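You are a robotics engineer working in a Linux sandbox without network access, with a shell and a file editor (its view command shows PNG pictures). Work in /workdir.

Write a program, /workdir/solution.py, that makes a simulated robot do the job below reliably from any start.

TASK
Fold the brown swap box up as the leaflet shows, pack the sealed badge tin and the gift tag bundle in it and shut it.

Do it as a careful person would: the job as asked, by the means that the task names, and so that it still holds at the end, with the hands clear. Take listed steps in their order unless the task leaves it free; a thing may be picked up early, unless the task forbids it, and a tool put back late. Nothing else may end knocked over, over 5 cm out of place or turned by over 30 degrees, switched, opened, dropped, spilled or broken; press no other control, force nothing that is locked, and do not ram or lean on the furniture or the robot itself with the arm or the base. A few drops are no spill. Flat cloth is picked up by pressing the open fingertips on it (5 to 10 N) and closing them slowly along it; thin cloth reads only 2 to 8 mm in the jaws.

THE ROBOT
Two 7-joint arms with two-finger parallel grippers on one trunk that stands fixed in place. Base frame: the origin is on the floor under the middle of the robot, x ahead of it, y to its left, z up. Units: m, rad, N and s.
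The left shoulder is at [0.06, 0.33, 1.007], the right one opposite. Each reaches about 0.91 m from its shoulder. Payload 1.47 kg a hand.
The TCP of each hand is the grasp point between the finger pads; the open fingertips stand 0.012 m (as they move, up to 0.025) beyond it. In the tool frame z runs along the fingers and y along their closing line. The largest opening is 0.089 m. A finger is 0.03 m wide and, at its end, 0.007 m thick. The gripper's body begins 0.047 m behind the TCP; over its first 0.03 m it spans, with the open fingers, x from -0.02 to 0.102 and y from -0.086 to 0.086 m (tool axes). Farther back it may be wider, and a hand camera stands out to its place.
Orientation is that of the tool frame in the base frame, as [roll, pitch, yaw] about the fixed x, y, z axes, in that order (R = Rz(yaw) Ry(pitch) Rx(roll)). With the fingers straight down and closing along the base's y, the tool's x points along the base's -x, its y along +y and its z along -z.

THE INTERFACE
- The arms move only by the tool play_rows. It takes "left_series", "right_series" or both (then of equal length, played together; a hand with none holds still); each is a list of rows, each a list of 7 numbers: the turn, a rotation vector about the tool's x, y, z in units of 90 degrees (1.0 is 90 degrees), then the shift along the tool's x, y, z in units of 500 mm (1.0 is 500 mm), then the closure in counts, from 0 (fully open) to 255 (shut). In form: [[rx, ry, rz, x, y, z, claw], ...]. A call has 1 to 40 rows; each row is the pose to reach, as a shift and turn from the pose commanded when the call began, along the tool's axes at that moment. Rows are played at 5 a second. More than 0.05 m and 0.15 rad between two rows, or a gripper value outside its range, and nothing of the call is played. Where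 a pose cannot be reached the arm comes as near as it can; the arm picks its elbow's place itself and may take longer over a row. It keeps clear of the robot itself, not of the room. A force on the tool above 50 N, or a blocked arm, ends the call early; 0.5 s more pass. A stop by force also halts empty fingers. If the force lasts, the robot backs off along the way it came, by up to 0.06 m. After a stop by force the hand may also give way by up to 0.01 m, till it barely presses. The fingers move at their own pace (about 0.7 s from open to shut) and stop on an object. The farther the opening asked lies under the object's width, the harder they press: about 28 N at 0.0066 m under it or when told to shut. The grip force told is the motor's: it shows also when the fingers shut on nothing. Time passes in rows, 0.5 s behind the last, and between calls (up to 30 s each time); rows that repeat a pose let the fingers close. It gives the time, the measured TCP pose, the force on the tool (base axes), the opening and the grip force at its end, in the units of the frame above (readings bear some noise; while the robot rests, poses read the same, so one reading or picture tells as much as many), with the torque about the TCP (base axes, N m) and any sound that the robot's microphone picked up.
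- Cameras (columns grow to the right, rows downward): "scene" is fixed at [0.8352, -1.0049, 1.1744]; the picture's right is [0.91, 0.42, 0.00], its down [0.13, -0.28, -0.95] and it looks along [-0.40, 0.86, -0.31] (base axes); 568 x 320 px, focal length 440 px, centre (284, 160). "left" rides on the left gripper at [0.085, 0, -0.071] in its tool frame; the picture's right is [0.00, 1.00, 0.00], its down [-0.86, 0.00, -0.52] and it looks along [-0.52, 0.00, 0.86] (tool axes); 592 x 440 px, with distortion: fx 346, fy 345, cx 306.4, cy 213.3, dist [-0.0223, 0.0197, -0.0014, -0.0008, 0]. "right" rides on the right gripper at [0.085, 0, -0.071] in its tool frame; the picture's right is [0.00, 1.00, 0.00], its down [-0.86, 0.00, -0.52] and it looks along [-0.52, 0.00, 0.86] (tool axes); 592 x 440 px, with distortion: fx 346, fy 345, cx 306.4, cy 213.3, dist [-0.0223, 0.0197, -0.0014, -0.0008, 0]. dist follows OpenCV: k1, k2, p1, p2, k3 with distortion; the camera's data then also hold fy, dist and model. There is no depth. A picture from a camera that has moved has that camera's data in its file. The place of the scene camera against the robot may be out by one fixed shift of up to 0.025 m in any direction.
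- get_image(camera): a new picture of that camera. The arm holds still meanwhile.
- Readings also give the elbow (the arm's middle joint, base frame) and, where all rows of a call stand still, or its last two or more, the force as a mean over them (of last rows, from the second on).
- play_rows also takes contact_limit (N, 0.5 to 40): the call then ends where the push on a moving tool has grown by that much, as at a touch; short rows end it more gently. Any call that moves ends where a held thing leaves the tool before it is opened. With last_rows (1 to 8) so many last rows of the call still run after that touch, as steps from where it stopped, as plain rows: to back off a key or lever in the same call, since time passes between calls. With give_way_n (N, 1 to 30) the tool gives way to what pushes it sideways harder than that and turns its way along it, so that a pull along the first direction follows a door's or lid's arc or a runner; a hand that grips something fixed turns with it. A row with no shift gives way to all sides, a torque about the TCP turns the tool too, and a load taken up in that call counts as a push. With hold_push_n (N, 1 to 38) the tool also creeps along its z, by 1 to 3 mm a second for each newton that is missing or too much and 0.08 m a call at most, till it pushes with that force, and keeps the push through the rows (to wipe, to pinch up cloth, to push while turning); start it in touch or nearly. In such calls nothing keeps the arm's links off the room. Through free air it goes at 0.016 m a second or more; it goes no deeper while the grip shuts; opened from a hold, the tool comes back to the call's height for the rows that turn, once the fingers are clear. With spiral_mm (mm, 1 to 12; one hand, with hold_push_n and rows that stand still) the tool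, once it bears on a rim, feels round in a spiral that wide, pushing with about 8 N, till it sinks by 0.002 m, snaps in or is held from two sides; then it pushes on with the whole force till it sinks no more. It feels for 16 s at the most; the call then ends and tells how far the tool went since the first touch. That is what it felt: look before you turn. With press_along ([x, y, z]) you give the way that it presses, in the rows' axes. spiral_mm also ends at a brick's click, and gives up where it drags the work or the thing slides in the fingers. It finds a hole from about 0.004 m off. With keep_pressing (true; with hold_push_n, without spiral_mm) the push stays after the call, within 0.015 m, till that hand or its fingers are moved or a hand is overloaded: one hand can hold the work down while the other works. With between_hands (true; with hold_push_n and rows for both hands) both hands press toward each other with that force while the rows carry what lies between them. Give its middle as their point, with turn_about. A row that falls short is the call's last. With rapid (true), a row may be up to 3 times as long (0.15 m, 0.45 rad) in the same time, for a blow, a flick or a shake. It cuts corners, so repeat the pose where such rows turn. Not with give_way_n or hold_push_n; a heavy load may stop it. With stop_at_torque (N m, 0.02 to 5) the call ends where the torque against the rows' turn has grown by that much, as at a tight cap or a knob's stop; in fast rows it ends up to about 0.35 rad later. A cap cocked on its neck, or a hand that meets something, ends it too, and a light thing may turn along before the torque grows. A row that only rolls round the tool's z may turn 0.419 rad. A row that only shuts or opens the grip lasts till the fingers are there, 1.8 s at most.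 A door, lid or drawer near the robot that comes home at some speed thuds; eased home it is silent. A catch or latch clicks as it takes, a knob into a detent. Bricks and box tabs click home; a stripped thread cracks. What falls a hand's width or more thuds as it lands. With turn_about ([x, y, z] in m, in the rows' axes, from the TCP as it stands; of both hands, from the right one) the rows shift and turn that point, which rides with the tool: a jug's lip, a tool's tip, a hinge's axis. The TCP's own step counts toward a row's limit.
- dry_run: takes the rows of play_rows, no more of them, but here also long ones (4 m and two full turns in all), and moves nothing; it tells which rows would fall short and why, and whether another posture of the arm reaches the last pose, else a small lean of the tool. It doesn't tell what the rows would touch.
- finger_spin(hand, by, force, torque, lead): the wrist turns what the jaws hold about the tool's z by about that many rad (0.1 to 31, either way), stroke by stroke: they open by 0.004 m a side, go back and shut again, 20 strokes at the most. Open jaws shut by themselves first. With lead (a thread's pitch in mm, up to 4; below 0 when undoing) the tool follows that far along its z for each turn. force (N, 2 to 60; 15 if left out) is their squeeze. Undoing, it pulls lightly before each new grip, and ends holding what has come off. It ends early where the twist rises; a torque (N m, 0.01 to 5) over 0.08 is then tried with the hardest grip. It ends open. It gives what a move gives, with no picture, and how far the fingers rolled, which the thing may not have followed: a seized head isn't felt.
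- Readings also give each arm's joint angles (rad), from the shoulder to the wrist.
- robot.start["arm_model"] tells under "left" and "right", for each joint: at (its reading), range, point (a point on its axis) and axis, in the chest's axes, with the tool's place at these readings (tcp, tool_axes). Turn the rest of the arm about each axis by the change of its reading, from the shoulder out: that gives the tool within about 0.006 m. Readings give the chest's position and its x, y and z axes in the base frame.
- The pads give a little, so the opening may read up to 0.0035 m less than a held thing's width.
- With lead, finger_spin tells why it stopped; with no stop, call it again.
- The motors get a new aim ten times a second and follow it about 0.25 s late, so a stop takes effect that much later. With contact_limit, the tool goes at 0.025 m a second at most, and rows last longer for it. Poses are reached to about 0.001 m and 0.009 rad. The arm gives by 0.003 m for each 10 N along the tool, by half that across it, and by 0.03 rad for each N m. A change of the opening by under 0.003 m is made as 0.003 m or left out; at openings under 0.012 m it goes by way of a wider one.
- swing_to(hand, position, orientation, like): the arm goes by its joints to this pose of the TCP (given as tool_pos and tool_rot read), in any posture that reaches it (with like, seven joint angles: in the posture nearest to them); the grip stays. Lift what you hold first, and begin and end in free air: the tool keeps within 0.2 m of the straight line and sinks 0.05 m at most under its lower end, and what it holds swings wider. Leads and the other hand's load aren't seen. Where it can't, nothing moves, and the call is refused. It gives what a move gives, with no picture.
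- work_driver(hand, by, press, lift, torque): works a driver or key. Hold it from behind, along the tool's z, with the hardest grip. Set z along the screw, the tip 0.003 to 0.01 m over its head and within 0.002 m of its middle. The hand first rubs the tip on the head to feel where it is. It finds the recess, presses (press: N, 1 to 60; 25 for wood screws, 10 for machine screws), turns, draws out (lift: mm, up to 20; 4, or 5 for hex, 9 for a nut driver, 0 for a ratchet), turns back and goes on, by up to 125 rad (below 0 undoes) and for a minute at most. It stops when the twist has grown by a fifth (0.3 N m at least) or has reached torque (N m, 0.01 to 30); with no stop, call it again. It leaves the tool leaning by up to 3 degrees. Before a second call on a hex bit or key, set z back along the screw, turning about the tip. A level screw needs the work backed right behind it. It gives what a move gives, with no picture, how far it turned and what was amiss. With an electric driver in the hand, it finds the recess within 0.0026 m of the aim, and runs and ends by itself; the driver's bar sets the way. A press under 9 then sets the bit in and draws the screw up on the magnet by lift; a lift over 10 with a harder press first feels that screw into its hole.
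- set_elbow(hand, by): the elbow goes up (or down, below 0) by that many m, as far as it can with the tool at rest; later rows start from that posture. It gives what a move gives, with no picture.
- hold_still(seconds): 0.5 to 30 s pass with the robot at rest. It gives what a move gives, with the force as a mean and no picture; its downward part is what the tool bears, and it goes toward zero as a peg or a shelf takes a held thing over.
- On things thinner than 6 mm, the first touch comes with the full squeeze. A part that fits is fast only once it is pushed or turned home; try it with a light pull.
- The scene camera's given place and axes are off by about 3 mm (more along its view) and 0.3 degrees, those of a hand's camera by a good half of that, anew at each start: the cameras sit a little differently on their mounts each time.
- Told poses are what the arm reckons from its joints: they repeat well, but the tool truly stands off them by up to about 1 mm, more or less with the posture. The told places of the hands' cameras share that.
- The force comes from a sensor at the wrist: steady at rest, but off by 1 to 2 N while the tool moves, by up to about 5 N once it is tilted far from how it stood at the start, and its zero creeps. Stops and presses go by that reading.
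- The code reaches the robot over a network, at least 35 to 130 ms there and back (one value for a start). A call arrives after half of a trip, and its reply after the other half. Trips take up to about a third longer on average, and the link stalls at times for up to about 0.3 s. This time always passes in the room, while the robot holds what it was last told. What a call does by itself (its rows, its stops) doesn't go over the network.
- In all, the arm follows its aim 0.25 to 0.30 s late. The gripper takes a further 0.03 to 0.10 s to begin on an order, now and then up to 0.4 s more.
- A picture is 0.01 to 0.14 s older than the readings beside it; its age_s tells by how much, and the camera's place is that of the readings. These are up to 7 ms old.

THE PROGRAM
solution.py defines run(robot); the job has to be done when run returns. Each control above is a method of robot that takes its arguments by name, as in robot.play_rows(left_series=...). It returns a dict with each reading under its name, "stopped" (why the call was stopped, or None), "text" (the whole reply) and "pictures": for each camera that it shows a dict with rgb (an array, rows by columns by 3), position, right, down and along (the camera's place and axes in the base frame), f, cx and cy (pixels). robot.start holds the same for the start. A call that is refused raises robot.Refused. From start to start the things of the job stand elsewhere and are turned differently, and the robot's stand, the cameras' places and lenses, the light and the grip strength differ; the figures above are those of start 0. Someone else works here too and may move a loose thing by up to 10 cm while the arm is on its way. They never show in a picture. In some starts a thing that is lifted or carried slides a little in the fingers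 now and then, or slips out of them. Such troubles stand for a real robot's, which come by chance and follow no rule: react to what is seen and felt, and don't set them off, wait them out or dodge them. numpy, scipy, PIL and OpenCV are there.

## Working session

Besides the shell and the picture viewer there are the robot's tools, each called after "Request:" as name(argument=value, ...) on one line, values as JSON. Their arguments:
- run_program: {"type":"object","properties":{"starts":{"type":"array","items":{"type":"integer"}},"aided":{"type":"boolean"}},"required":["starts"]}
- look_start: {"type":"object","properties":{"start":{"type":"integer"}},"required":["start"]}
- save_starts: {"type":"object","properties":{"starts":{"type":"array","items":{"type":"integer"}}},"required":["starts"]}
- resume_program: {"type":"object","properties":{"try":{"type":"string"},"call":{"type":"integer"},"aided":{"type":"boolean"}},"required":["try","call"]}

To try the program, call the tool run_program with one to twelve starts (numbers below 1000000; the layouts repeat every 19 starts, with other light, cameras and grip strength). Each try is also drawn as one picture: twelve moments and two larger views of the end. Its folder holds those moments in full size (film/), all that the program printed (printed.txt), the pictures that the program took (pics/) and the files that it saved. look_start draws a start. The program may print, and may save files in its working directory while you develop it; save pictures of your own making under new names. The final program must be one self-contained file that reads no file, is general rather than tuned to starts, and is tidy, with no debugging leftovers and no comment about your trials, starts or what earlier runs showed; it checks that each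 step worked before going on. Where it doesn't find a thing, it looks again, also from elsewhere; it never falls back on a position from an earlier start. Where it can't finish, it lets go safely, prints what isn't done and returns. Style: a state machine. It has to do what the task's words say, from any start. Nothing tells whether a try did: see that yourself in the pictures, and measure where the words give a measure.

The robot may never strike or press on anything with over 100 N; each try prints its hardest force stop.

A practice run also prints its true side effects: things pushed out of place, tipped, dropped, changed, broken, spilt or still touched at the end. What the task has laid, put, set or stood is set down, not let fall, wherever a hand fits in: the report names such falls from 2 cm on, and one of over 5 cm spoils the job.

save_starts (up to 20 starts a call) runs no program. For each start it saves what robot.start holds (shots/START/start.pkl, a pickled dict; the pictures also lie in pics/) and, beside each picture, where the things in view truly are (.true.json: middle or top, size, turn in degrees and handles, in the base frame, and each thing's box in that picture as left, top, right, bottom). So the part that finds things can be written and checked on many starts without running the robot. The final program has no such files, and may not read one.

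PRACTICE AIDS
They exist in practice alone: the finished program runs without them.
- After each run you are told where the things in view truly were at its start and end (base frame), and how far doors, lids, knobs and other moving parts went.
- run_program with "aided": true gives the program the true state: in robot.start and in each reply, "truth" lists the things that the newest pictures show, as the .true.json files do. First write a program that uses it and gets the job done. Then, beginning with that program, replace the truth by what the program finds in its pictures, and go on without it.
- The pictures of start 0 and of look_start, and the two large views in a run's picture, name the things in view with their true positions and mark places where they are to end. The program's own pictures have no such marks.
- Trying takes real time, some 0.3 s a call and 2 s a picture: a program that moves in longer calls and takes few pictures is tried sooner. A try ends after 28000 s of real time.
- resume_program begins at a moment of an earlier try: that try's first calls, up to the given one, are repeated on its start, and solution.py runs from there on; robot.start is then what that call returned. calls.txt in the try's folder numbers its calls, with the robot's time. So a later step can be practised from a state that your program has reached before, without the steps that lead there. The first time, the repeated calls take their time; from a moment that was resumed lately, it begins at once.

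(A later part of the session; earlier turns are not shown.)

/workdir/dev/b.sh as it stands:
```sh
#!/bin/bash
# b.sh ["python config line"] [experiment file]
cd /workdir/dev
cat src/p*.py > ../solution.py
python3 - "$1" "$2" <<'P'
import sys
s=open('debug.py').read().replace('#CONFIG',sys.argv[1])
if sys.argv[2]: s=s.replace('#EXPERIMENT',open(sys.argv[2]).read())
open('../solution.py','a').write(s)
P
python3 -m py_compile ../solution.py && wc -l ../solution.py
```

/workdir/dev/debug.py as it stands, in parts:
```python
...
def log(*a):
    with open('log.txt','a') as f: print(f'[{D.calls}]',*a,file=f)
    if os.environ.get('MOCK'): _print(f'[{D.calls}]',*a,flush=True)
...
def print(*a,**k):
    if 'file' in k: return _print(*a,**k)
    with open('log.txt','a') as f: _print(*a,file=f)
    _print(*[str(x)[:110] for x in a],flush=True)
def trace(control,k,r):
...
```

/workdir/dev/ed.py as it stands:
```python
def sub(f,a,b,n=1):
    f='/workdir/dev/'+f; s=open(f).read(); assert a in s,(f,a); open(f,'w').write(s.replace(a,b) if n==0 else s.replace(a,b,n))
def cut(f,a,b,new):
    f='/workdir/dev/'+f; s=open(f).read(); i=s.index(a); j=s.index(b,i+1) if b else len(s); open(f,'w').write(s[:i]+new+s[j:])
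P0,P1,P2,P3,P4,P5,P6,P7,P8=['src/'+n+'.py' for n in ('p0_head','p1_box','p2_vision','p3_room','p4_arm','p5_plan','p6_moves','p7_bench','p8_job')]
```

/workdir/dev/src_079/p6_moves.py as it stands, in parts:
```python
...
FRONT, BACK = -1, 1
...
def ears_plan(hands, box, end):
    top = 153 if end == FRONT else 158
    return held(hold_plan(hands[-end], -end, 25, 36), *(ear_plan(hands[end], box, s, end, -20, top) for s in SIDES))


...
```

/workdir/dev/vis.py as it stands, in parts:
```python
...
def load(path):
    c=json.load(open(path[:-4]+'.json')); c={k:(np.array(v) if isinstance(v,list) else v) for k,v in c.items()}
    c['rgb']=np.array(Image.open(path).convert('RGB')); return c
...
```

Request:
run_program(starts=[19,27,32,26,30,33,29,21], aided=true)

```text
start 19: the program ran to its end; ended at 1005 s after 467 calls; force stops 0; side effects: none; picture: runs/079_start19/film.png
truly, at the start (base frame, m): brown swap box middle [0.55, -0.074, 0.736], turned -10.0 degrees; sealed badge tin middle [0.772, -0.238, 0.743], turned 100.0 degrees; brown swap box inside top [0.55, -0.073, 0.738], turned -10.0 degrees; gift tag bundle middle [0.59, 0.212, 0.746], turned 131.0 degrees; brown swap box inner wall middle [0.524, -0.22, 0.736], turned to 0.0 degrees (shut 90.0, open 0.0); brown swap box wall top middle [0.528, -0.196, 0.736], turned to 0.0 degrees (shut 90.0, open 0.0); brown swap box front wall middle [0.533, -0.171, 0.736], turned to 0.0 degrees (shut 90.0, open 0.0); brown swap box left front ear middle [0.436, -0.156, 0.736], turned to 0.0 degrees (shut 90.0, open 0.0); brown swap box right front ear middle [0.629, -0.19, 0.736], turned to -0.0 degrees (shut 90.0, open 0.0); tape measure case middle [0.354, -0.099, 0.771], turned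 -30.0 degrees; brown swap box left lid wing middle [0.496, 0.132, 0.737], turned to 0.0 degrees (shut 90.0, open 0.0); brown swap box left back ear middle [0.47, 0.039, 0.736], turned to 0.0 degrees (shut 90.0, open 0.0); brown swap box left side middle [0.453, -0.058, 0.736], turned to 0.0 degrees (shut 90.0, open 0.0); brown swap box lid middle [0.582, 0.114, 0.737], turned to 0.0 degrees (shut 90.0, open 0.0); brown swap box right side middle [0.646, -0.091, 0.736], turned to -0.0 degrees (shut 90.0, open 0.0); brown swap box lid flap middle [0.598, 0.201, 0.736], turned to -0.0 degrees (shut 90.0, open 0.0)
truly, at the end (base frame, m): brown swap box middle [0.532, -0.047, 0.737], turned -7.0 degrees; sealed badge tin middle [0.772, -0.238, 0.743], turned 100.0 degrees; brown swap box inside top [0.532, -0.046, 0.738], turned -7.0 degrees; gift tag bundle middle [0.634, -0.377, 0.743], turned 119.0 degrees
truly, parts that move: brown swap box inner wall turns from 90 (shut) to 0 (open) degrees: 0 at the start, 0 to 66.1 on the way, 30.2 at the end; brown swap box wall top turns from 90 (shut) to 0 (open) degrees: 0 at the start, -1.6 to 13.1 on the way, 0.8 at the end; brown swap box front wall turns from 90 (shut) to 0 (open) degrees: 0 at the start, -0.8 to 48.9 on the way, 11.1 at the end; brown swap box left front ear turns from 90 (shut) to 0 (open) degrees: 0 at the start, -13.3 to 84.9 on the way, 68.3 at the end; brown swap box right front ear turns from 90 (shut) to 0 (open) degrees: -0 at the start, -5.3 to 76.2 on the way, 70.6 at the end; brown swap box left lid wing turns from 90 (shut) to 0 (open) degrees: 0 at the start, 0 to 0 on the way, 0 at the end; brown swap box left back ear turns from 90 (shut) to 0 (open) degrees: 0 at the start, -13.3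 to 115.8 on the way, 80.3 at the end; brown swap box left side turns from 90 (shut) to 0 (open) degrees: 0 at the start, 0 to 141.5 on the way, 72.1 at the end
Trying to roll the inner wall in: the front wall did not come up
Trying to roll the inner wall in: the box does not look as it should
Trying to roll the inner wall in: the box does not look as it should
Trying to roll the inner wall in: the front wall did not come up
Trying to roll the inner wall in: the front wall did not come up
Trying to roll the inner wall in: the front wall did not come up
Trying to roll the inner wall in: the box has shifted under the hand that holds it
Trying to roll the inner wall in: the front wall did not come up
Not done: roll the inner wall in; press the tabs home; raise the back wall; fold the left wing; fold the right

start 27: the program ran to its end; ended at 1193 s after 586 calls; force stops 0; side effects: none; picture: runs/079_start27/film.png
truly, at the start (base frame, m): brown swap box middle [0.525, 0.1, 0.736], turned -39.0 degrees; sealed badge tin middle [0.788, -0.113, 0.743], turned 87.0 degrees; brown swap box inside top [0.526, 0.102, 0.738], turned -39.0 degrees; gift tag bundle middle [0.622, 0.253, 0.746], turned -51.0 degrees; brown swap box left side middle [0.449, 0.162, 0.736], turned to 0.0 degrees (shut 90.0, open 0.0); brown swap box left back ear middle [0.51, 0.238, 0.737], turned to 0.0 degrees (shut 90.0, open 0.0); brown swap box left front ear middle [0.386, 0.084, 0.736], turned to 0.0 degrees (shut 90.0, open 0.0); tape measure case middle [0.319, 0.007, 0.771], turned -30.0 degrees; brown swap box back wall middle [0.587, 0.177, 0.736], turned to -0.0 degrees (shut 90.0, open 0.0); brown swap box left lid wing middle [0.578, 0.307, 0.736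], turned to 0.0 degrees (shut 90.0, open 0.0); brown swap box inner wall middle [0.432, -0.014, 0.736], turned to 0.0 degrees (shut 90.0, open 0.0); brown swap box front wall middle [0.463, 0.024, 0.736], turned to -0.0 degrees (shut 90.0, open 0.0); brown swap box wall top middle [0.447, 0.005, 0.736], turned to 0.0 degrees (shut 90.0, open 0.0); brown swap box right front ear middle [0.538, -0.039, 0.736], turned to -0.0 degrees (shut 90.0, open 0.0); brown swap box lid middle [0.645, 0.249, 0.736], turned to 0.0 degrees (shut 90.0, open 0.0); brown swap box right side middle [0.601, 0.039, 0.736], turned to -0.0 degrees (shut 90.0, open 0.0)
truly, at the end (base frame, m): brown swap box inside top [0.565, 0.118, 0.738], turned 18.0 degrees
truly, parts that move: brown swap box left side turns from 90 (shut) to 0 (open) degrees: 0 at the start, 0 to 142.3 on the way, 89.3 at the end; brown swap box left back ear turns from 90 (shut) to 0 (open) degrees: 0 at the start, -14.8 to 93.8 on the way, 89.4 at the end; brown swap box left front ear turns from 90 (shut) to 0 (open) degrees: 0 at the start, -14.8 to 90.9 on the way, 89.5 at the end; brown swap box back wall turns from 90 (shut) to 0 (open) degrees: -0 at the start, -1.5 to 90.6 on the way, 87.8 at the end; brown swap box left lid wing turns from 90 (shut) to 0 (open) degrees: 0 at the start, -0.3 to 160.8 on the way, 88.8 at the end; brown swap box inner wall turns from 90 (shut) to 0 (open) degrees: 0 at the start, 0 to 135.7 on the way, 94.7 at the end; brown swap box front wall turns from 90 (shut) to 0 (open) degrees: -0 at the start, -0.1 to 90.8 on the way, 89.3 at the end; brown swap box wall top turns from 90 (shut) to 0 (open) degrees: 0 at the start, -0.7 to 86.1 on the way, 84.3 at the end
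The box is folded, packed and shut.

start 32: the program ran to its end; ended at 1453 s after 717 calls; force stops 1, the hardest at 50 N; side effects: none; picture: runs/079_start32/film.png
truly, at the start (base frame, m): brown swap box middle [0.641, 0.016, 0.737], turned 176.0 degrees; sealed badge tin middle [0.694, 0.259, 0.743], turned 95.0 degrees; brown swap box inside top [0.64, 0.014, 0.738], turned 176.0 degrees; gift tag bundle middle [0.509, 0.197, 0.743], turned 151.0 degrees; tape measure case middle [0.389, 0.007, 0.771], turned -30.0 degrees; brown swap box right front ear middle [0.551, 0.123, 0.737], turned to -0.0 degrees (shut 90.0, open 0.0); brown swap box right back ear middle [0.536, -0.074, 0.737], turned to 0.0 degrees (shut 90.0, open 0.0); brown swap box inner wall middle [0.652, 0.163, 0.737], turned to 0.0 degrees (shut 90.0, open 0.0); brown swap box wall top middle [0.65, 0.138, 0.737], turned to -0.0 degrees (shut 90.0, open 0.0); brown swap box right side middle [0.543, 0.023, 0.737], turned to -0.0 degrees (shut 90.0, open 0.0); brown swap box right lid wing middle [0.538, -0.171, 0.737], turned to 0.0 degrees (shut 90.0, open 0.0); brown swap box front wall middle [0.648, 0.114, 0.737], turned to -0.2 degrees (shut 90.0, open 0.0); brown swap box back wall middle [0.633, -0.082, 0.737], turned to 0.0 degrees (shut 90.0, open 0.0); brown swap box lid middle [0.626, -0.175, 0.737], turned to 0.0 degrees (shut 90.0, open 0.0); brown swap box left front ear middle [0.746, 0.108, 0.737], turned to -0.0 degrees (shut 90.0, open 0.0)
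truly, at the end (base frame, m): brown swap box middle [0.596, -0.001, 0.736], turned -177.0 degrees; brown swap box inside top [0.596, -0.003, 0.738], turned -177.0 degrees
truly, parts that move: brown swap box right front ear turns from 90 (shut) to 0 (open) degrees: -0 at the start, -15.7 to 90.9 on the way, 89.5 at the end; brown swap box right back ear turns from 90 (shut) to 0 (open) degrees: 0 at the start, -15.7 to 95.9 on the way, 89.4 at the end; brown swap box inner wall turns from 90 (shut) to 0 (open) degrees: 0 at the start, 0 to 126.8 on the way, 94.3 at the end; brown swap box wall top turns from 90 (shut) to 0 (open) degrees: -0 at the start, -0.2 to 86.4 on the way, 84.8 at the end; brown swap box right side turns from 90 (shut) to 0 (open) degrees: -0 at the start, -0 to 142.7 on the way, 89.4 at the end; brown swap box right lid wing turns from 90 (shut) to 0 (open) degrees: 0 at the start, 0 to 172 on the way, 93.9 at the end; brown swap box front wall turns from 90 (shut) to 0 (open) degrees: -0.2 at the start, -0.2 to 90.7 on the way, 89.3 at the end; brown swap box back wall turns from 90 (shut) to 0 (open) degrees: 0 at the start, -1.4 to 90.6 on the way, 88.7 at the end
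Trying to fold the right side up: the finger slid off the card's edge
Trying to fold the right side up: the finger slid off the card's edge
Trying to fold the right side up: the finger slid off the card's edge
Trying to roll the inner wall in: stopped in row 3 (right hand): the force on the tool passed its limit at 50 
The box is folded, packed and shut.

start 26: the program ran to its end; ended at 1289 s after 614 calls; force stops 0; side effects: none; picture: runs/079_start26/film.png
truly, at the start (base frame, m): brown swap box middle [0.599, -0.119, 0.737], turned -32.0 degrees; sealed badge tin middle [0.828, -0.063, 0.743], turned -57.0 degrees; brown swap box inside top [0.6, -0.117, 0.738], turned -32.0 degrees; gift tag bundle middle [0.621, 0.287, 0.743], turned -26.0 degrees; brown swap box inner wall middle [0.52, -0.243, 0.737], turned to 0.0 degrees (shut 90.0, open 0.0); brown swap box right front ear middle [0.628, -0.256, 0.737], turned to -0.0 degrees (shut 90.0, open 0.0); brown swap box wall top middle [0.533, -0.223, 0.737], turned to -0.0 degrees (shut 90.0, open 0.0); brown swap box front wall middle [0.547, -0.202, 0.737], turned to -0.2 degrees (shut 90.0, open 0.0); brown swap box left lid wing middle [0.629, 0.092, 0.737], turned to 0.0 degrees (shut 90.0, open 0.0); brown swap box right side middle [0.682, -0.171, 0.737], turned to -0.0 degrees (shut 90.0, open 0.0); brown swap box left front ear middle [0.463, -0.151, 0.737], turned to -0.0 degrees (shut 90.0, open 0.0); brown swap box left back ear middle [0.569, 0.016, 0.737], turned to 0.0 degrees (shut 90.0, open 0.0); tape measure case middle [0.319, 0.007, 0.771], turned -30.0 degrees; felt pen middle [0.856, -0.156, 0.86], turned -45.0 degrees; brown swap box lid flap middle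 [0.749, 0.117, 0.737], turned to 0.1 degrees (shut 90.0, open 0.0); brown swap box lid middle [0.702, 0.043, 0.737], turned to 0.0 degrees (shut 90.0, open 0.0)
truly, at the end (base frame, m): brown swap box middle [0.62, -0.053, 0.736], turned 20.0 degrees; brown swap box inside top [0.619, -0.052, 0.738], turned 20.0 degrees
truly, parts that move: brown swap box inner wall turns from 90 (shut) to 0 (open) degrees: 0 at the start, 0 to 123.5 on the way, 93.7 at the end; brown swap box right front ear turns from 90 (shut) to 0 (open) degrees: -0 at the start, -6.4 to 90.9 on the way, 89.5 at the end; brown swap box wall top turns from 90 (shut) to 0 (open) degrees: -0 at the start, -0 to 87.1 on the way, 85.4 at the end; brown swap box front wall turns from 90 (shut) to 0 (open) degrees: -0.2 at the start, -0.2 to 90.7 on the way, 89.3 at the end; brown swap box left lid wing turns from 90 (shut) to 0 (open) degrees: 0 at the start, 0 to 172 on the way, 94 at the end; brown swap box right side turns from 90 (shut) to 0 (open) degrees: -0 at the start, -0 to 138.2 on the way, 89.3 at the end; brown swap box left front ear turns from 90 (shut) to 0 (open) degrees: -0 at the start, -22.7 to 90.9 on the way, 89.5 at the end; brown swap box left back ear turns from 90 (shut) to 0 (open) degrees: 0 at the start, -22.7 to 90.4 on the way, 89.4 at the end
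The box is folded, packed and shut.

start 30: the program ran to its end; ended at 1275 s after 646 calls; force stops 0; side effects: none; picture: runs/079_start30/film.png
truly, at the start (base frame, m): brown swap box middle [0.553, -0.003, 0.737], turned -34.0 degrees; sealed badge tin middle [0.75, -0.041, 0.743], turned -16.0 degrees; brown swap box inside top [0.554, -0.002, 0.738], turned -34.0 degrees; gift tag bundle middle [0.578, 0.24, 0.746], turned 163.0 degrees; brown swap box inner wall middle [0.47, -0.125, 0.737], turned to -0.0 degrees (shut 90.0, open 0.0); brown swap box wall top middle [0.484, -0.105, 0.737], turned to -0.0 degrees (shut 90.0, open 0.0); brown swap box front wall middle [0.498, -0.084, 0.737], turned to -0.0 degrees (shut 90.0, open 0.0); brown swap box left front ear middle [0.416, -0.031, 0.737], turned to -0.0 degrees (shut 90.0, open 0.0); brown swap box right front ear middle [0.577, -0.141, 0.736], turned to 0.0 degrees (shut 90.0, open 0.0); tape measure case middle [0.319, 0.007, 0.771], turned -30.0 degrees; brown swap box left side middle [0.472, 0.052, 0.737], turned to -0.0 degrees (shut 90.0, open 0.0); brown swap box right side middle [0.634, -0.059, 0.736], turned to 0.0 degrees (shut 90.0, open 0.0); brown swap box left back ear middle [0.528, 0.133, 0.737], turned to 0.0 degrees (shut 90.0, open 0.0); brown swap box left lid wing middle [0.59, 0.207, 0.736], turned to -0.0 degrees (shut 90.0, open 0.0); brown swap box back wall middle [0.609, 0.078, 0.737], turned to -0.0 degrees (shut 90.0, open 0.0); brown swap box lid middle [0.661, 0.155, 0.737], turned to -0.0 degrees (shut 90.0, open 0.0)
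truly, at the end (base frame, m): brown swap box inside top [0.575, -0.035, 0.738], turned 7.0 degrees
truly, parts that move: brown swap box inner wall turns from 90 (shut) to 0 (open) degrees: -0 at the start, -0 to 116.8 on the way, 91.7 at the end; brown swap box wall top turns from 90 (shut) to 0 (open) degrees: -0 at the start, -0.6 to 87.6 on the way, 87.4 at the end; brown swap box front wall turns from 90 (shut) to 0 (open) degrees: -0 at the start, -0.1 to 90.8 on the way, 89.3 at the end; brown swap box left front ear turns from 90 (shut) to 0 (open) degrees: -0 at the start, -13.4 to 91 on the way, 89.5 at the end; brown swap box right front ear turns from 90 (shut) to 0 (open) degrees: 0 at the start, -6.9 to 91 on the way, 89.5 at the end; brown swap box left side turns from 90 (shut) to 0 (open) degrees: -0 at the start, -0 to 141.6 on the way, 89.4 at the end; brown swap box right side turns from 90 (shut) to 0 (open) degrees: 0 at the start, 0 to 138.4 on the way, 89.4 at the end; brown swap box left back ear turns from 90 (shut) to 0 (open) degrees: 0 at the start, -13.4 to 93.3 on the way, 89.4 at the end
Trying to fold the left side up: stopped in row 8 (left hand): the held thing left the tool; the commanded pos
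Trying to fold the left side up: the finger slid off the card's edge
The box is folded, packed and shut.

start 33: the program ran to its end; ended at 1282 s after 620 calls; force stops 0; side effects: none; picture: runs/079_start33/film.png
truly, at the start (base frame, m): brown swap box middle [0.633, 0.0, 0.737], turned 178.0 degrees; sealed badge tin middle [0.812, -0.084, 0.743], turned 93.0 degrees; brown swap box inside top [0.633, -0.002, 0.738], turned 178.0 degrees; gift tag bundle middle [0.508, 0.161, 0.743], turned 152.0 degrees; tape measure case middle [0.354, -0.099, 0.771], turned -30.0 degrees; brown swap box right lid wing middle [0.539, -0.191, 0.737], turned to 0.0 degrees (shut 90.0, open 0.0); brown swap box right back ear middle [0.533, -0.095, 0.737], turned to 0.0 degrees (shut 90.0, open 0.0); brown swap box right side middle [0.535, 0.003, 0.737], turned to -0.0 degrees (shut 90.0, open 0.0); brown swap box lid middle [0.627, -0.191, 0.737], turned to 0.0 degrees (shut 90.0, open 0.0); brown swap box back wall middle [0.63, -0.098, 0.737], turned to 0.0 degrees (shut 90.0, open 0.0); brown swap box lid flap middle [0.625, -0.28, 0.737], turned to 0.1 degrees (shut 90.0, open 0.0); brown swap box right front ear middle [0.539, 0.103, 0.737], turned to -0.0 degrees (shut 90.0, open 0.0); brown swap box left lid wing middle [0.716, -0.197, 0.737], turned to 0.0 degrees (shut 90.0, open 0.0); brown swap box left back ear middle [0.728, -0.101, 0.737], turned to 0.0 degrees (shut 90.0, open 0.0); brown swap box inner wall middle [0.638, 0.147, 0.737], turned to 0.0 degrees (shut 90.0, open 0.0); brown swap box wall top middle [0.637, 0.123, 0.737], turned to -0.0 degrees (shut 90.0, open 0.0)
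truly, at the end (base frame, m): brown swap box inside top [0.594, 0.114, 0.738], turned 175.0 degrees
truly, parts that move: brown swap box right lid wing turns from 90 (shut) to 0 (open) degrees: 0 at the start, -0.1 to 169.1 on the way, 92.9 at the end; brown swap box right back ear turns from 90 (shut) to 0 (open) degrees: 0 at the start, -24 to 97.4 on the way, 89.4 at the end; brown swap box right side turns from 90 (shut) to 0 (open) degrees: -0 at the start, -0 to 145.3 on the way, 89.5 at the end; brown swap box lid turns from 90 (shut) to 0 (open) degrees: 0 at the start, -0.5 to 94.3 on the way, 94.3 at the end; brown swap box back wall turns from 90 (shut) to 0 (open) degrees: 0 at the start, -1.6 to 90.6 on the way, 88.4 at the end; brown swap box lid flap turns from 90 (shut) to 0 (open) degrees: 0.1 at the start, -1.2 to 109.1 on the way, 85.5 at the end; brown swap box right front ear turns from 90 (shut) to 0 (open) degrees: -0 at the start, -24 to 90.9 on the way, 89.5 at the end; brown swap box left lid wing turns from 90 (shut) to 0 (open) degrees: 0 at the start, 0 to 170.5 on the way, 94.8 at the end
Trying to raise the front wall: the finger slid off the card's edge
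The box is folded, packed and shut.

start 29: the program ran to its end; ended at 1200 s after 593 calls; force stops 0; side effects: none; picture: runs/079_start29/film.png
truly, at the start (base frame, m): brown swap box middle [0.553, 0.015, 0.736], turned -22.0 degrees; sealed badge tin middle [0.817, 0.031, 0.743], turned -119.0 degrees; brown swap box inside top [0.554, 0.016, 0.738], turned -22.0 degrees; gift tag bundle middle [0.451, 0.208, 0.743], turned -78.0 degrees; brown swap box left lid wing middle [0.544, 0.228, 0.736], turned to 0.0 degrees (shut 90.0, open 0.0); brown swap box left back ear middle [0.499, 0.142, 0.736], turned to 0.0 degrees (shut 90.0, open 0.0); brown swap box inner wall middle [0.498, -0.122, 0.736], turned to 0.0 degrees (shut 90.0, open 0.0); brown swap box wall top middle [0.507, -0.099, 0.736], turned to 0.0 degrees (shut 90.0, open 0.0); brown swap box front wall middle [0.517, -0.076, 0.736], turned to -0.0 degrees (shut 90.0, open 0.0); brown swap box left front ear middle [0.425, -0.042, 0.736], turned to -0.0 degrees (shut 90.0, open 0.0); brown swap box lid middle [0.625, 0.192, 0.736], turned to 0.0 degrees (shut 90.0, open 0.0); brown swap box lid flap middle [0.658, 0.274, 0.736], turned to 0.0 degrees (shut 90.0, open 0.0); tape measure case middle [0.319, 0.007, 0.771], turned -30.0 degrees; brown swap box right front ear middle [0.607, -0.115, 0.736], turned to -0.0 degrees (shut 90.0, open 0.0); brown swap box back wall middle [0.59, 0.106, 0.736], turned to -0.0 degrees (shut 90.0, open 0.0); brown swap box left side middle [0.462, 0.051, 0.736], turned to 0.0 degrees (shut 90.0, open 0.0)
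truly, at the end (base frame, m): brown swap box middle [0.561, 0.025, 0.736], turned 28.0 degrees; brown swap box inside top [0.561, 0.027, 0.738], turned 28.0 degrees
truly, parts that move: brown swap box left lid wing turns from 90 (shut) to 0 (open) degrees: 0 at the start, 0 to 163.5 on the way, 90.3 at the end; brown swap box left back ear turns from 90 (shut) to 0 (open) degrees: 0 at the start, -24.3 to 96.3 on the way, 89.5 at the end; brown swap box inner wall turns from 90 (shut) to 0 (open) degrees: 0 at the start, 0 to 123.6 on the way, 92.9 at the end; brown swap box wall top turns from 90 (shut) to 0 (open) degrees: 0 at the start, -0.2 to 87.8 on the way, 86.2 at the end; brown swap box front wall turns from 90 (shut) to 0 (open) degrees: -0 at the start, -0.1 to 90.7 on the way, 89.3 at the end; brown swap box left front ear turns from 90 (shut) to 0 (open) degrees: -0 at the start, -24.3 to 90.9 on the way, 89.5 at the end; brown swap box lid turns from 90 (shut) to 0 (open) degrees: 0 at the start, -0.8 to 93.4 on the way, 93.4 at the end; brown swap box lid flap turns from 90 (shut) to 0 (open) degrees: 0 at the start, -1.2 to 101.4 on the way, 86.6 at the end
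The box is folded, packed and shut.

start 21: the program ran to its end; ended at 1365 s after 688 calls; force stops 0; side effects: none; picture: runs/079_start21/film.png
truly, at the start (base frame, m): brown swap box middle [0.6, 0.011, 0.736], turned -30.0 degrees; sealed badge tin middle [0.878, -0.064, 0.743], turned 90.0 degrees; brown swap box inside top [0.601, 0.012, 0.738], turned -30.0 degrees; gift tag bundle middle [0.476, 0.162, 0.743], turned -24.0 degrees; tape measure case middle [0.389, 0.007, 0.771], turned -30.0 degrees; brown swap box left back ear middle [0.564, 0.144, 0.736], turned to 0.0 degrees (shut 90.0, open 0.0); brown swap box left side middle [0.515, 0.06, 0.736], turned to 0.0 degrees (shut 90.0, open 0.0); brown swap box inner wall middle [0.526, -0.117, 0.736], turned to 0.0 degrees (shut 90.0, open 0.0); brown swap box wall top middle [0.538, -0.096, 0.736], turned to 0.0 degrees (shut 90.0, open 0.0); brown swap box left front ear middle [0.465, -0.027, 0.736], turned to -0.0 degrees (shut 90.0, open 0.0); brown swap box left lid wing middle [0.62, 0.223, 0.736], turned to 0.0 degrees (shut 90.0, open 0.0); brown swap box front wall middle [0.551, -0.074, 0.736], turned to -0.0 degrees (shut 90.0, open 0.0); brown swap box right front ear middle [0.635, -0.125, 0.736], turned to -0.0 degrees (shut 90.0, open 0.0); brown swap box back wall middle [0.649, 0.096, 0.736], turned to -0.0 degrees (shut 90.0, open 0.0); brown swap box lid middle [0.695, 0.177, 0.736], turned to 0.0 degrees (shut 90.0, open 0.0); brown swap box right side middle [0.685, -0.038, 0.736], turned to 0.0 degrees (shut 90.0, open 0.0)
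truly, at the end (base frame, m): brown swap box inside top [0.549, 0.056, 0.738], turned 7.0 degrees
truly, parts that move: brown swap box left back ear turns from 90 (shut) to 0 (open) degrees: 0 at the start, -18.3 to 93.1 on the way, 89.4 at the end; brown swap box left side turns from 90 (shut) to 0 (open) degrees: 0 at the start, 0 to 143 on the way, 89.5 at the end; brown swap box inner wall turns from 90 (shut) to 0 (open) degrees: 0 at the start, 0 to 124.1 on the way, 93.5 at the end; brown swap box wall top turns from 90 (shut) to 0 (open) degrees: 0 at the start, -0.2 to 86.7 on the way, 85.5 at the end; brown swap box left front ear turns from 90 (shut) to 0 (open) degrees: -0 at the start, -18.3 to 90.9 on the way, 89.5 at the end; brown swap box left lid wing turns from 90 (shut) to 0 (open) degrees: 0 at the start, 0 to 172 on the way, 93.6 at the end; brown swap box front wall turns from 90 (shut) to 0 (open) degrees: -0 at the start, -0.1 to 90.7 on the way, 89.3 at the end; brown swap box right front ear turns from 90 (shut) to 0 (open) degrees: -0 at the start, -9.1 to 90.9 on the way, 89.5 at the end
Trying to fold the left side up: the finger slid off the card's edge
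Trying to fold the left side up: the finger slid off the card's edge
Trying to fold the left side up: the finger slid off the card's edge
Trying to fold the left side up: the finger slid off the card's edge
The box is folded, packed and shut.
```

```bash
cd /workdir/runs; for d in 079_*; do echo -n "$d "; grep final $d/log.txt | cut -c1-150; done; sed -n '/== raise the front wall/,$p' 079_start19/log.txt | cut -c1-170 | head -60
```

```text
079_start19 [467] final S-=72 S+=70 FE-=68 FE+=71 BE-=80 BE+=77 FW=11 WT=1 IW=30 BW=0 LID=-0 W-=0 W+=0 FL=0 t=1004
079_start21 [688] final S-=90 S+=90 FE-=90 FE+=90 BE-=89 BE+=89 FW=89 WT=86 IW=94 BW=88 LID=95 W-=94 W+=92 FL=85 t=1366
079_start26 [614] final S-=89 S+=89 FE-=90 FE+=90 BE-=89 BE+=89 FW=89 WT=85 IW=94 BW=88 LID=94 W-=94 W+=92 FL=86 t=1289
079_start27 [586] final S-=89 S+=89 FE-=90 FE+=90 BE-=89 BE+=89 FW=89 WT=84 IW=95 BW=88 LID=94 W-=89 W+=95 FL=86 t=1193
079_start29 [593] final S-=90 S+=89 FE-=90 FE+=90 BE-=90 BE+=90 FW=89 WT=86 IW=93 BW=89 LID=93 W-=90 W+=94 FL=87 t=1200
079_start30 [646] final S-=89 S+=89 FE-=90 FE+=90 BE-=89 BE+=89 FW=89 WT=87 IW=92 BW=89 LID=93 W-=90 W+=94 FL=86 t=1275
079_start32 [717] final S-=89 S+=89 FE-=90 FE+=90 BE-=89 BE+=89 FW=89 WT=85 IW=94 BW=89 LID=94 W-=93 W+=94 FL=86 t=1453
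079_start33 [620] final S-=89 S+=90 FE-=90 FE+=90 BE-=89 BE+=89 FW=89 WT=85 IW=94 BW=88 LID=94 W-=95 W+=93 FL=86 t=1282
[181] == raise the front wall  t=382 tin err(-15,2) tilt 0
[187]     l down [0, 0, 1] off(-2,-2,0)
[190]   see r30 m=1.00 err(-1.7,-3.1,0.4)
[194]     r touch [0, 0, 2] off(-3,-3,0)
[202]     edge IW=30 off(-4,-5,1)
[206]   see r31 m=1.00 err(-1.8,-3.1,0.4)
[211]     r grip [0, 4, 0] FW=6 WT=7 IW=49 off(-3,-3,1)
[212]     pinch 3.1 off(-3,-3,1)
[213]     r swing [1, 3, -4] FW=49 WT=1 IW=29 off(-2,-1,1)
[214]     r leave [-1, 0, 1] FW=39 off(-3,-1,1)
[225]   see l32+r33 m=1.00 err(-0.7,-1.9,0.3) FW 36/38 IW 31/30
[225] == roll the inner wall in  t=468 tin err(-9,1) tilt 0
[230]     l down [0, 1, 5] S-=89 S+=85 FE-=83 FE+=76 BE-=89 BE+=88 FW=31
[231]     press 10 dz 0.3 Fz 8 FW=22
[233]   see r35 m=0.99 err(-2.2,-3.8,0.1)
[238]     r raise [-1, 0, 0] S-=92 S+=92 FE-=76 FE+=71 BE-=104 BE+=102 FW=-0 off(-3,-16,0)
[239]     r bend [0, 0, 0] off(-3,-16,0)
[240]     r leave [-1, 0, 0] off(-3,-16,0)
[244]   see r36 m=0.96 err(-2.2,-4.4,0.2) BE- 90/104 BE+ 90/101 FW -2/-0 WT 24/1 IW 13/30
Trying to roll the inner wall in: the front wall did not come up
[244] == recover off(-2,-4,0)
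[253]   see l37+r38 m=0.99 err(-0.5,-1.8,0.2)
[253] == roll the inner wall in  t=532 tin err(-9,1) tilt 0
[258]     l down [0, 1, 5] S+=85 FE-=73 BE-=91 BE+=88 FW=7 off(-2,-1,1)
[259]     press 10 dz -2.0 Fz 6 S+=92 FW=-0 off(-2,-1,1)
[261]   see r40 m=0.98 err(-2.3,-3.2,0.6)
[266]     r raise [-1, 0, 0] BE-=112 BE+=103 off(-3,-16,-0)
[267]     r bend [0, 0, 0] off(-3,-16,-0)
[268]     r leave [0, 0, 0] off(-3,-16,-0)
[272]   see r41 m=-0.44 err(-2.9,-16.3,-0.2) BE- 90/113 BE+ 90/104 FW 51/-0 WT 24/1
Trying to roll the inner wall in: the box does not look as it should
[272] == recover off(-3,-16,-0)
[282]   see l42+r43 m=0.99 err(-0.7,-2.3,0.0)
[282] == roll the inner wall in  t=597 tin err(-14,3) tilt 0
[287]     l down [-1, 1, 4] S-=89 S+=86 BE-=92 BE+=89 FW=10 off(-1,-2,1)
[288]     press 10 dz -3.4 Fz 7 S-=92 S+=92 FW=-0 off(-1,-2,1)
[290]   see r45 m=0.99 err(-2.1,-3.0,0.6)
[295]     r raise [-1, -1, 0] BE-=108 BE+=104 off(-2,-15,-0)
[296]     r bend [-1, 0, 0] off(-2,-15,-0)
[297]     r leave [-1, 0, 0] off(-2,-15,-0)
[301]   see r46 m=-0.45 err(-2.2,-15.1,-0.1) BE- 90/108 BE+ 90/104 FW 51/-0 WT 24/1
Trying to roll the inner wall in: the box does not look as it should
[301] == recover off(-2,-15,-0)
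[310]   see l47+r48 m=0.99 err(-0.9,-2.0,0.5)
[310]   slide (0.570,-0.044,343) -> (0.525,-0.110,-7)
[317]     l grip [0, 0, 2] S-=88 S+=70 BE-=80 BE+=77 FW=12 off(-1,-2,-0)
[318]     pinch 2.8 off(-1,-2,-0)
[328]   see l50+r51 m=0.96 err(-1.4,-1.0,0.2) IW 21/30
[328] == roll the inner wall in  t=696 tin err(-14,3) tilt 0
[333]     l down [0, 1, 5] S+=86 BE-=92 BE+=88 off(-2,-0,0)
[334]     press 10 dz -3.3 Fz 7 S-=92 S+=92 FW=-0 off(-2,-0,0)
[336]   see r53 m=1.00 err(-2.6,-2.5,0.2)
[341]     r raise [-1, 0, 0] BE-=107 BE+=102 off(-2,-14,-0)
[342]     r bend [-1, 0, 0] off(-2,-14,-0)
[343]     r leave [0, 0, 0] off(-2,-14,-0)
[347]   see r54 m=0.99 err(-2.0,-4.6,0.4) BE- 90/107 BE+ 90/102 FW -1/-0 WT 24/1 IW 14/30
Trying to roll the inner wall in: the front wall did not come up
[347] == recover off(-2,-5,0)
[356]   see l55+r56 m=0.96 err(-0.7,-1.1,0.2) IW 20/30
[356] == roll the inner wall in  t=755 tin err(-14,3) tilt 0
```

```bash
cd /workdir/runs/079_start19; head -12 log.txt | cut -c1-170; awk '$1>=184 && $1<=240' trace.txt | cut -c1-170; python3 - <<'E'
import pickle,glob,numpy as np
for d in sorted(glob.glob('/workdir/runs/079_*')):
    j=pickle.load(open(d+'/job_14.pkl','rb')); print(d[-7:],{h:np.round(e,2).tolist() for h,e in j['error'].items()})
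E
for d in ../079_*; do grep -h -A1 " swing " $d/log.txt | head -2 | cut -c1-80 | tr '\n' ' '; echo; done
```

```text
[14] survey m=0.98 (0.548,-0.075,350) [-1.1 -1.1]
[14]   transfer tags right tilt 15 cost 7.1 [0.589 0.213] 311 -> [ 0.635 -0.375] 300 (0s)
[18]     sight ([1.0, -2.0], 0, 3)
[23]     sight ([-1.0, -2.0], -1, 24)
[27]     done
[34]   see r9+l10 m=0.99 err(-1.5,-1.7,0.4)
[34] == fold the left side up  t=73
[40]     r down [0, 0, 1] off(-2,-2,0)
[43]   see l12 m=1.00 err(-0.9,-1.2,0.3)
[55]     edge S-=24 off(-17,-2,4)
[59]   see l13 m=1.00 err(-1.9,-1.2,-0.1)
[64]     l sweep [-5, 1, 11] S-=142 FE-=-13 BE-=-13 off(-2,-1,-0)
184 play  L[-28,37,121] w0 F[0,0,0]  
186 play  L[-2,26,12] w0 F[0,0,0]  
187 play contact=3 L[-2,26,6] w0 F[0,0,1]  stopped in row 6 (left hand): the force 
188 play hold_pu=36 keep_pr=True L[-2,26,4] w0 F[-12,4,36]  @(565, -80, -16) 
189 swin  l[-2,26,4] w0 F[-10,4,34] R[-130,-41,257] w89 F[-1,0,0]  
191 swin  l[-2,26,4] w0 F[-9,4,34] R[-25,-160,128] w89 F[-1,0,0]  
192 play  l[-2,26,4] w0 F[-10,3,36] R[-25,-160,120] w60 F[-1,0,0]  
193 play  l[-2,26,4] w0 F[-10,4,36] R[-1,-148,10] w60 F[-1,0,0]  
194 play contact=5 l[-2,26,4] w0 F[-9,3,35] R[-2,-148,1] w60 F[0,0,2]  stopped in row 7 (right hand): the force
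195 play hold_pu=4 l[-2,26,4] w0 F[-8,3,34] R[-2,-148,1] w60 F[-2,0,4]  
196 play  l[-2,26,4] w0 F[-8,3,34] R[-2,-143,1] w60 F[-1,-2,5]  
197 play hold_pu=18 l[-2,26,4] w0 F[-7,3,34] R[-1,-135,1] w63 F[-2,-12,8]  @(567, -81, -16) 
198 play hold_pu=18 l[-2,26,4] w0 F[-7,3,34] R[-1,-134,1] w64 F[-2,-19,9]  
199 play hold_pu=18 l[-2,26,4] w0 F[-7,5,34] R[-2,-131,18] w63 F[-1,-17,5] WT=11 IW=12 @(568, -79, -16) 
200 play hold_pu=18 l[-2,26,4] w0 F[-8,6,35] R[-1,-122,32] w63 F[-1,-14,10] WT=13 IW=32 
201 play hold_pu=18 l[-2,26,4] w0 F[-7,5,36] R[0,-107,41] w62 F[-2,-8,14] WT=5 IW=66 
202 play  l[-2,26,4] w0 F[-8,6,37] R[-3,-150,41] w60 F[-1,0,0] WT=1 IW=30 
203 play  l[-2,26,4] w0 F[-7,5,36] R[-19,-160,119] w60 F[0,1,0]  
204 swin  l[-2,26,4] w0 F[-6,5,35] R[-123,-42,249] w60 F[-1,0,0]  
205 play  l[-2,26,4] w0 F[-6,5,35] R[-127,-45,256] w89 F[-1,0,0]  
207 swin  l[-2,26,4] w0 F[-5,4,35] R[-19,-182,129] w89 F[-1,0,0]  
208 play  l[-2,26,4] w0 F[-6,4,35] R[-19,-176,119] w30 F[-1,0,0]  
209 play  l[-2,26,4] w0 F[-6,4,35] R[-1,-167,33] w30 F[-1,0,1]  
210 play  l[-2,26,4] w0 F[-5,4,34] R[-2,-126,31] w30 F[0,-1,0] FW=7 WT=6 IW=45 
211 play  l[-2,26,4] w0 F[-5,4,35] R[-1,-135,24] w3 F[0,4,0] IW=49 
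212 play  l[-2,26,4] w0 F[-5,4,34] R[-1,-135,24] w3 F[0,4,0]  
213 play  l[-2,26,5] w0 F[-5,2,36] R[-1,-113,59] w3 F[1,3,-4] FW=49 WT=1 IW=29 @(568, -81, -17) 
214 play  l[-2,26,5] w0 F[-3,2,35] R[-1,-122,110] w50 F[-1,0,1] FW=39 
215 play  L[-4,26,17] w0 F[0,0,0]  @(563, -79, -17) 
216 play  R[4,-124,118] w50 F[-1,0,0]  
217 swin  R[-138,-546,294] w50 F[-1,0,0]  
218 play  R[-138,-546,305] w89 F[-1,0,0]  
219 play  L[-29,34,121] w0 F[0,0,0]  
220 swin  L[-147,44,254] w0 F[1,1,0]  
221 play  L[-156,44,262] w89 F[1,1,0]  
223 swin  L[-467,525,305] w89 F[0,0,0]  
224 swin  R[-121,-33,269] w89 F[-1,0,0]  
226 swin  R[-140,-546,305] w89 F[-1,0,0]  
227 swin  L[-12,87,128] w89 F[0,0,0]  
229 play  L[5,82,63] w89 F[0,0,0]  
230 play  L[-1,72,38] w63 F[0,1,5] S-=89 S+=85 FE-=83 FE+=76 BE-=89 BE+=88 FW=31 
231 play hold_pu=10 keep_pr=True L[1,71,35] w64 F[-1,0,8] S-=91 S+=87 FE-=85 BE-=91 FW=22 
232 swin  l[1,72,29] w66 F[-1,1,9] R[-122,-34,266] w89 F[-1,0,0] S-=89 FE-=77 FE+=72 FW=14 
234 swin  l[1,71,24] w66 F[-1,1,9] R[-18,-199,133] w89 F[-1,0,0] S-=92 S+=92 
235 play  l[1,70,24] w66 F[-1,0,10] R[-18,-189,125] w0 F[-1,0,0]  
236 play  l[1,71,24] w66 F[0,0,10] R[-2,-180,52] w0 F[0,0,0] FW=-1 
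237 play  l[1,59,22] w66 F[0,0,8] R[-2,-151,18] w0 F[-1,-5,3] BE-=104 BE+=101 WT=-2 IW=19 @(567, -68, -17) 
238 play  l[1,59,21] w66 F[0,0,9] R[-2,-92,55] w0 F[-1,0,0] WT=1 IW=30 
239 play  l[1,59,21] w66 F[0,1,9] R[-3,-82,40] w0 F[0,0,0]  
240 play  l[1,59,21] w66 F[0,1,9] R[-3,-140,51] w0 F[-1,0,0]  
start19 {'left': [-0.89, 0.24, -3.99, 0.1, 0.42, -0.08], 'right': [3.23, -1.34, -4.8, -0.49, -0.03, 0.3]}
start21 {'left': [0.78, 2.83, -1.64, -0.04, 0.22, -0.17], 'right': [0.81, -0.74, 2.13, 0.12, -0.32, -0.07]}
start26 {'left': [0.3, -0.91, -1.15, -0.23, 0.32, 0.08], 'right': [1.05, 0.2, -2.79, -0.05, -0.08, -0.04]}
start27 {'left': [0.65, 0.13, -1.73, -0.02, -0.18, -0.02], 'right': [-1.96, -0.13, -3.8, -0.0, -0.1, 0.13]}
start29 {'left': [-2.15, 1.16, 2.85, 0.0, 0.22, -0.12], 'right': [0.44, 0.15, -0.47, -0.0, -0.21, -0.07]}
start30 {'left': [2.05, 2.42, -0.63, 0.18, 0.13, -0.11], 'right': [1.89, 1.17, 0.08, -0.15, 0.03, -0.01]}
start32 {'left': [1.47, -1.7, -0.75, -0.15, -0.03, 0.1], 'right': [1.18, -1.29, -2.43, 0.1, -0.13, -0.24]}
start33 {'left': [-0.07, -2.09, 2.21, 0.21, 0.1, 0.13], 'right': [0.44, -1.61, -2.63, -0.08, 0.04, 0.03]}
[213]     r swing [1, 3, -4] FW=49 WT=1 IW=29 off(-2,-1,1) [214]     r leave [-1, 0, 1] FW=39 off(-3,-1,1) 
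[359]     r swing [0, 1, -2] FW=51 WT=-0 IW=29 [360]     r leave [0, 0, 0] FW=40 
[254]     r swing [0, 1, -1] FW=53 WT=0 IW=28 [255]     r leave [0, 0, 0] FW=40 
[258]     r swing [3, 2, -3] FW=54 WT=-1 IW=27 off(-1,2,0) [259]     r leave [0, 0, 0] FW=41 off(-1,2,0) 
[234]     r swing [2, 2, -6] FW=55 WT=-0 IW=25 [235]     r leave [-1, -1, -1] FW=41 
[309]     r swing [3, 6, -9] FW=55 WT=-1 IW=24 off(-2,2,0) [310]     r leave [0, 0, -1] FW=41 off(-2,2,0) 
[376]     l swing [-2, -1, -1] FW=52 WT=-0 IW=29 [377]     l leave [0, 0, -1] FW=40 
[272]     l swing [1, -4, 4] FW=51 WT=-0 IW=30 [273]     l leave [0, 0, -1] FW=42 
```

```bash
cd /workdir/dev; cat > t27.py <<'E'
import glob,re,sys
for d in sorted(glob.glob('/workdir/runs/07[289]_*')+glob.glob('/workdir/runs/0[89]?_*')):
    if len(sys.argv)>1 and sys.argv[1] not in d: continue
    L=open(d+'/log.txt').read().splitlines()
    i=[k for k,l in enumerate(L) if '== roll the inner' in l]
    if not i: continue
    c0=int(L[i[0]][1:].split(']')[0]); st={}; snap=[]; kp=None
    for l in open(d+'/trace.txt'):
        c=int(l.split()[0])
        if c>c0 and not snap: snap.append(dict(st))
        st.update({a:int(b) for a,b in re.findall(r'(\S+)=(-?\d+)(?=\s)',l)})
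        if snap and kp is None and 'keep_pr' in l: kp=c
        if kp and c>=kp+3: snap.append(dict(st)); break
    print(d[14:].ljust(12),' | '.join(' '.join(f'{s.get(n,0):3d}' for n in ('S-','S+','FE-','FE+','BE-','BE+','FW')) for s in snap))
E
python3 t27.py; grep -A12 "== fold the front ears" ../runs/079_start19/log.txt | cut -c1-120;  grep -A8 "== fold the front ears" ../runs/079_start27/log.txt | cut -c1-120
```

```text
072_start10   67  65  74  72  78  78  41 |  92  92  88  88  87  90  36
072_start13   65  68  72  76  76  76  41 |  92  92  88  88  88  86  36
072_start16   70  67  72  75  76  78  40 |  92  92  88  88  85  93  35
072_start17   65  66  74  74  78  76  40 |  92  92  88  88  87  89  36
072_start2    66  64  74  73  76  75  41 |  92  92  88  88  86  87  35
072_start4    65  66  73  75  78  78  41 |  92  92  88  88  87  87  36
072_start6    66  68  74  74  76  79  40 |  92  92  88  88  85  91  34
072_start9    64  70  73  73  77  76  41 |  92  91  88  87  85  88  36
078_start1    69  66  73  74  77  80  41 |  91  92  87  88  87  91  36
078_start11   70  66  74  73  76  79  42 |  90  92  86  88  86  94  38
078_start12   66  67  76  72  78  76  41 |  92  92  88  88  92  88  36
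078_start14   65  69  74  75  78  76  41 |  91  92  87  88  88  88  36
078_start15   69  65  74  73  78  79  40 |  92  92  88  88  87  93  36
078_start18   70  66  72  74  77  79  40 |  91  92  87  88  88  93  35
078_start3    66  66  76  73  79  76  40 |  92  91  88  87  89  88  36
078_start5    72  66  76  75  79  76  39 |  92  92  88  88  91  88  36
078_start7    67  66  73  74  76  76  42 |  92  92  88  88  88  91  38
079_start19   66  64  73  72  80  77  39 |  92  92  77  72  91  88  14
079_start21   68  66  74  73  79  76  40 |  92  92  88  88  92  90  35
079_start26   70  64  72  73  76  78  40 |  92  92  88  88  88  92  35
079_start27   66  66  75  72  79  76  41 |  91  91  88  87  93  88  36
079_start29   70  66  73  73  77  78  41 |  92  92  88  88  87  92  37
079_start30   66  66  74  72  80  78  41 |  92  92  88  88  90  89  36
079_start32   66  67  73  72  75  77  40 |  92  92  88  88  86  92  35
079_start33   65  69  75  76  77  78  42 |  92  92  88  88  87  90  38
[118] == fold the front ears in  t=247 tin err(-15,2) tilt 0
[124]     l down [0, 0, 1] off(-2,-2,0)
[127]   see r22 m=0.99 err(-1.8,-3.1,0.5)
[132]     r sweep [0, 0, 0] S-=66 FE-=73 off(-2,-3,1)
[133]     r leave [-1, 0, 0] off(-2,-3,1)
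[138]     r sweep [-1, 0, 0] S+=66 FE+=72 off(-2,-3,1)
[139]     r leave [-1, 0, 0] off(-2,-3,1)
[150]   see l23+r24 m=0.99 err(-1.7,-1.8,0.3) FE- 70/73 FE+ 71/72
[150] == fold the back ears in  t=316 tin err(-15,2) tilt 0
[155]     r down [0, 0, 2] off(-2,-2,0)
[158]   see l26 m=1.00 err(-1.7,-1.4,0.1)
[163]     l sweep [0, 0, 0] BE-=80 off(-3,-1,0)
[164]     l leave [0, 0, 0] off(-3,-1,0)
[163] == fold the front ears in  t=341
[172]   see r26 m=0.99 err(-1.4,0.1,-0.0)
[177]     r sweep [0, 0, 0] S-=66 FE-=75
[183]     r sweep [0, 0, 0] S+=66 FE+=72
[195]   see l27+r28 m=1.00 err(-1.6,0.6,-0.1) FE- 80/75 FE+ 72/72
[195] == fold the back ears in  t=413
[203]   see l30 m=1.00 err(-1.4,0.9,-0.1)
[208]     l sweep [0, 0, 0] BE-=79 off(-2,1,-0)
[209]     l leave [0, 0, 0] off(-2,1,-0)
```

```bash
cd /workdir/dev; python3 - <<'E'
exec(open('/workdir/dev/ed.py').read())
sub(P6,"top = 153 if end == FRONT else 158","top = 170 if end == FRONT else 158")
E
./b.sh "RESUME=('079_start19',118); ONCE=True; STEPS=5"; cat last.sh
```

```text
2378 ../solution.py
#!/bin/bash
# last.sh [log lines] [trace lines]
cd /workdir/runs; d=$(ls -d [0-9]*_start* | tail -1); echo $d; cut -c1-150 $d/log.txt | tail -${1:-12}; [ -n "$2" ] && grep -v " swin " $d/trace.txt | tail -$2 | cut -c1-160; true
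```

Request:
resume_program(try="079_start19", call=118, aided=true)

```text
start 19: the program ran to its end; ended at 591 s after 168 calls; force stops 0; side effects: none; picture: runs/080_start19/film.png
truly, at the start (base frame, m): brown swap box middle [0.55, -0.074, 0.736], turned -10.0 degrees; sealed badge tin middle [0.772, -0.238, 0.743], turned 100.0 degrees; brown swap box inside top [0.55, -0.073, 0.738], turned -10.0 degrees; gift tag bundle middle [0.59, 0.212, 0.746], turned 131.0 degrees; brown swap box inner wall middle [0.524, -0.22, 0.736], turned to 0.0 degrees (shut 90.0, open 0.0); brown swap box wall top middle [0.528, -0.196, 0.736], turned to 0.0 degrees (shut 90.0, open 0.0); brown swap box front wall middle [0.533, -0.171, 0.736], turned to 0.0 degrees (shut 90.0, open 0.0); brown swap box left front ear middle [0.436, -0.156, 0.736], turned to 0.0 degrees (shut 90.0, open 0.0); brown swap box right front ear middle [0.629, -0.19, 0.736], turned to -0.0 degrees (shut 90.0, open 0.0); tape measure case middle [0.354, -0.099, 0.771], turned -30.0 degrees; brown swap box left lid wing middle [0.496, 0.132, 0.737], turned to 0.0 degrees (shut 90.0, open 0.0); brown swap box left back ear middle [0.47, 0.039, 0.736], turned to 0.0 degrees (shut 90.0, open 0.0); brown swap box left side middle [0.453, -0.058, 0.736], turned to 0.0 degrees (shut 90.0, open 0.0); brown swap box lid middle [0.582, 0.114, 0.737], turned to 0.0 degrees (shut 90.0, open 0.0); brown swap box right side middle [0.646, -0.091, 0.736], turned to -0.0 degrees (shut 90.0, open 0.0); brown swap box lid flap middle [0.598, 0.201, 0.736], turned to -0.0 degrees (shut 90.0, open 0.0)
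truly, at the end (base frame, m): brown swap box middle [0.561, -0.082, 0.737], turned -17.0 degrees; sealed badge tin middle [0.772, -0.238, 0.743], turned 100.0 degrees; brown swap box inside top [0.562, -0.081, 0.738], turned -17.0 degrees; gift tag bundle middle [0.634, -0.377, 0.743], turned 119.0 degrees; brown swap box left side middle [0.487, -0.06, 0.758], turned to 88.9 degrees (shut 90.0, open 0.0); brown swap box left back ear middle [0.533, 0.007, 0.758], turned to 80.7 degrees (shut 90.0, open 0.0); tape measure case middle [0.354, -0.099, 0.771], turned -30.0 degrees; brown swap box left lid wing middle [0.533, 0.129, 0.737], turned to 0.0 degrees (shut 90.0, open 0.0); brown swap box wall top middle [0.54, -0.153, 0.78], turned to 84.4 degrees (shut 90.0, open 0.0); brown swap box back wall middle [0.59, 0.012, 0.737], turned to -0.0 degrees (shut 90.0, open 0.0); brown swap box inner wall middle [0.541, -0.149, 0.759], turned to 94.6 degrees (shut 90.0, open 0.0); brown swap box front wall middle [0.539, -0.156, 0.758], turned to 89.3 degrees (shut 90.0, open 0.0); brown swap box right back ear middle [0.635, -0.023, 0.758], turned to 77.8 degrees (shut 90.0, open 0.0); brown swap box lid middle [0.616, 0.101, 0.737], turned to 0.0 degrees (shut 90.0, open 0.0); brown swap box right side middle [0.635, -0.104, 0.758], turned to 88.9 degrees (shut 90.0, open 0.0); brown swap box lid flap middle [0.642, 0.186, 0.737], turned to 0.1 degrees (shut 90.0, open 0.0)
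truly, parts that move: brown swap box inner wall turns from 90 (shut) to 0 (open) degrees: 0 at the start, 0 to 128 on the way, 94.6 at the end; brown swap box wall top turns from 90 (shut) to 0 (open) degrees: 0 at the start, 0 to 84.8 on the way, 84.4 at the end; brown swap box front wall turns from 90 (shut) to 0 (open) degrees: 0 at the start, -0.1 to 90.7 on the way, 89.3 at the end; brown swap box left front ear turns from 90 (shut) to 0 (open) degrees: 0 at the start, -13.3 to 90.9 on the way, 89.5 at the end; brown swap box right front ear turns from 90 (shut) to 0 (open) degrees: -0 at the start, -5.3 to 90.9 on the way, 89.5 at the end; brown swap box left lid wing turns from 90 (shut) to 0 (open) degrees: 0 at the start, 0 to 0 on the way, 0 at the end; brown swap box left back ear turns from 90 (shut) to 0 (open) degrees: 0 at the start, -13.3 to 92.9 on the way, 80.7 at the end; brown swap box left side turns from 90 (shut) to 0 (open) degrees: 0 at the start, 0 to 141.5 on the way, 88.9 at the end
```

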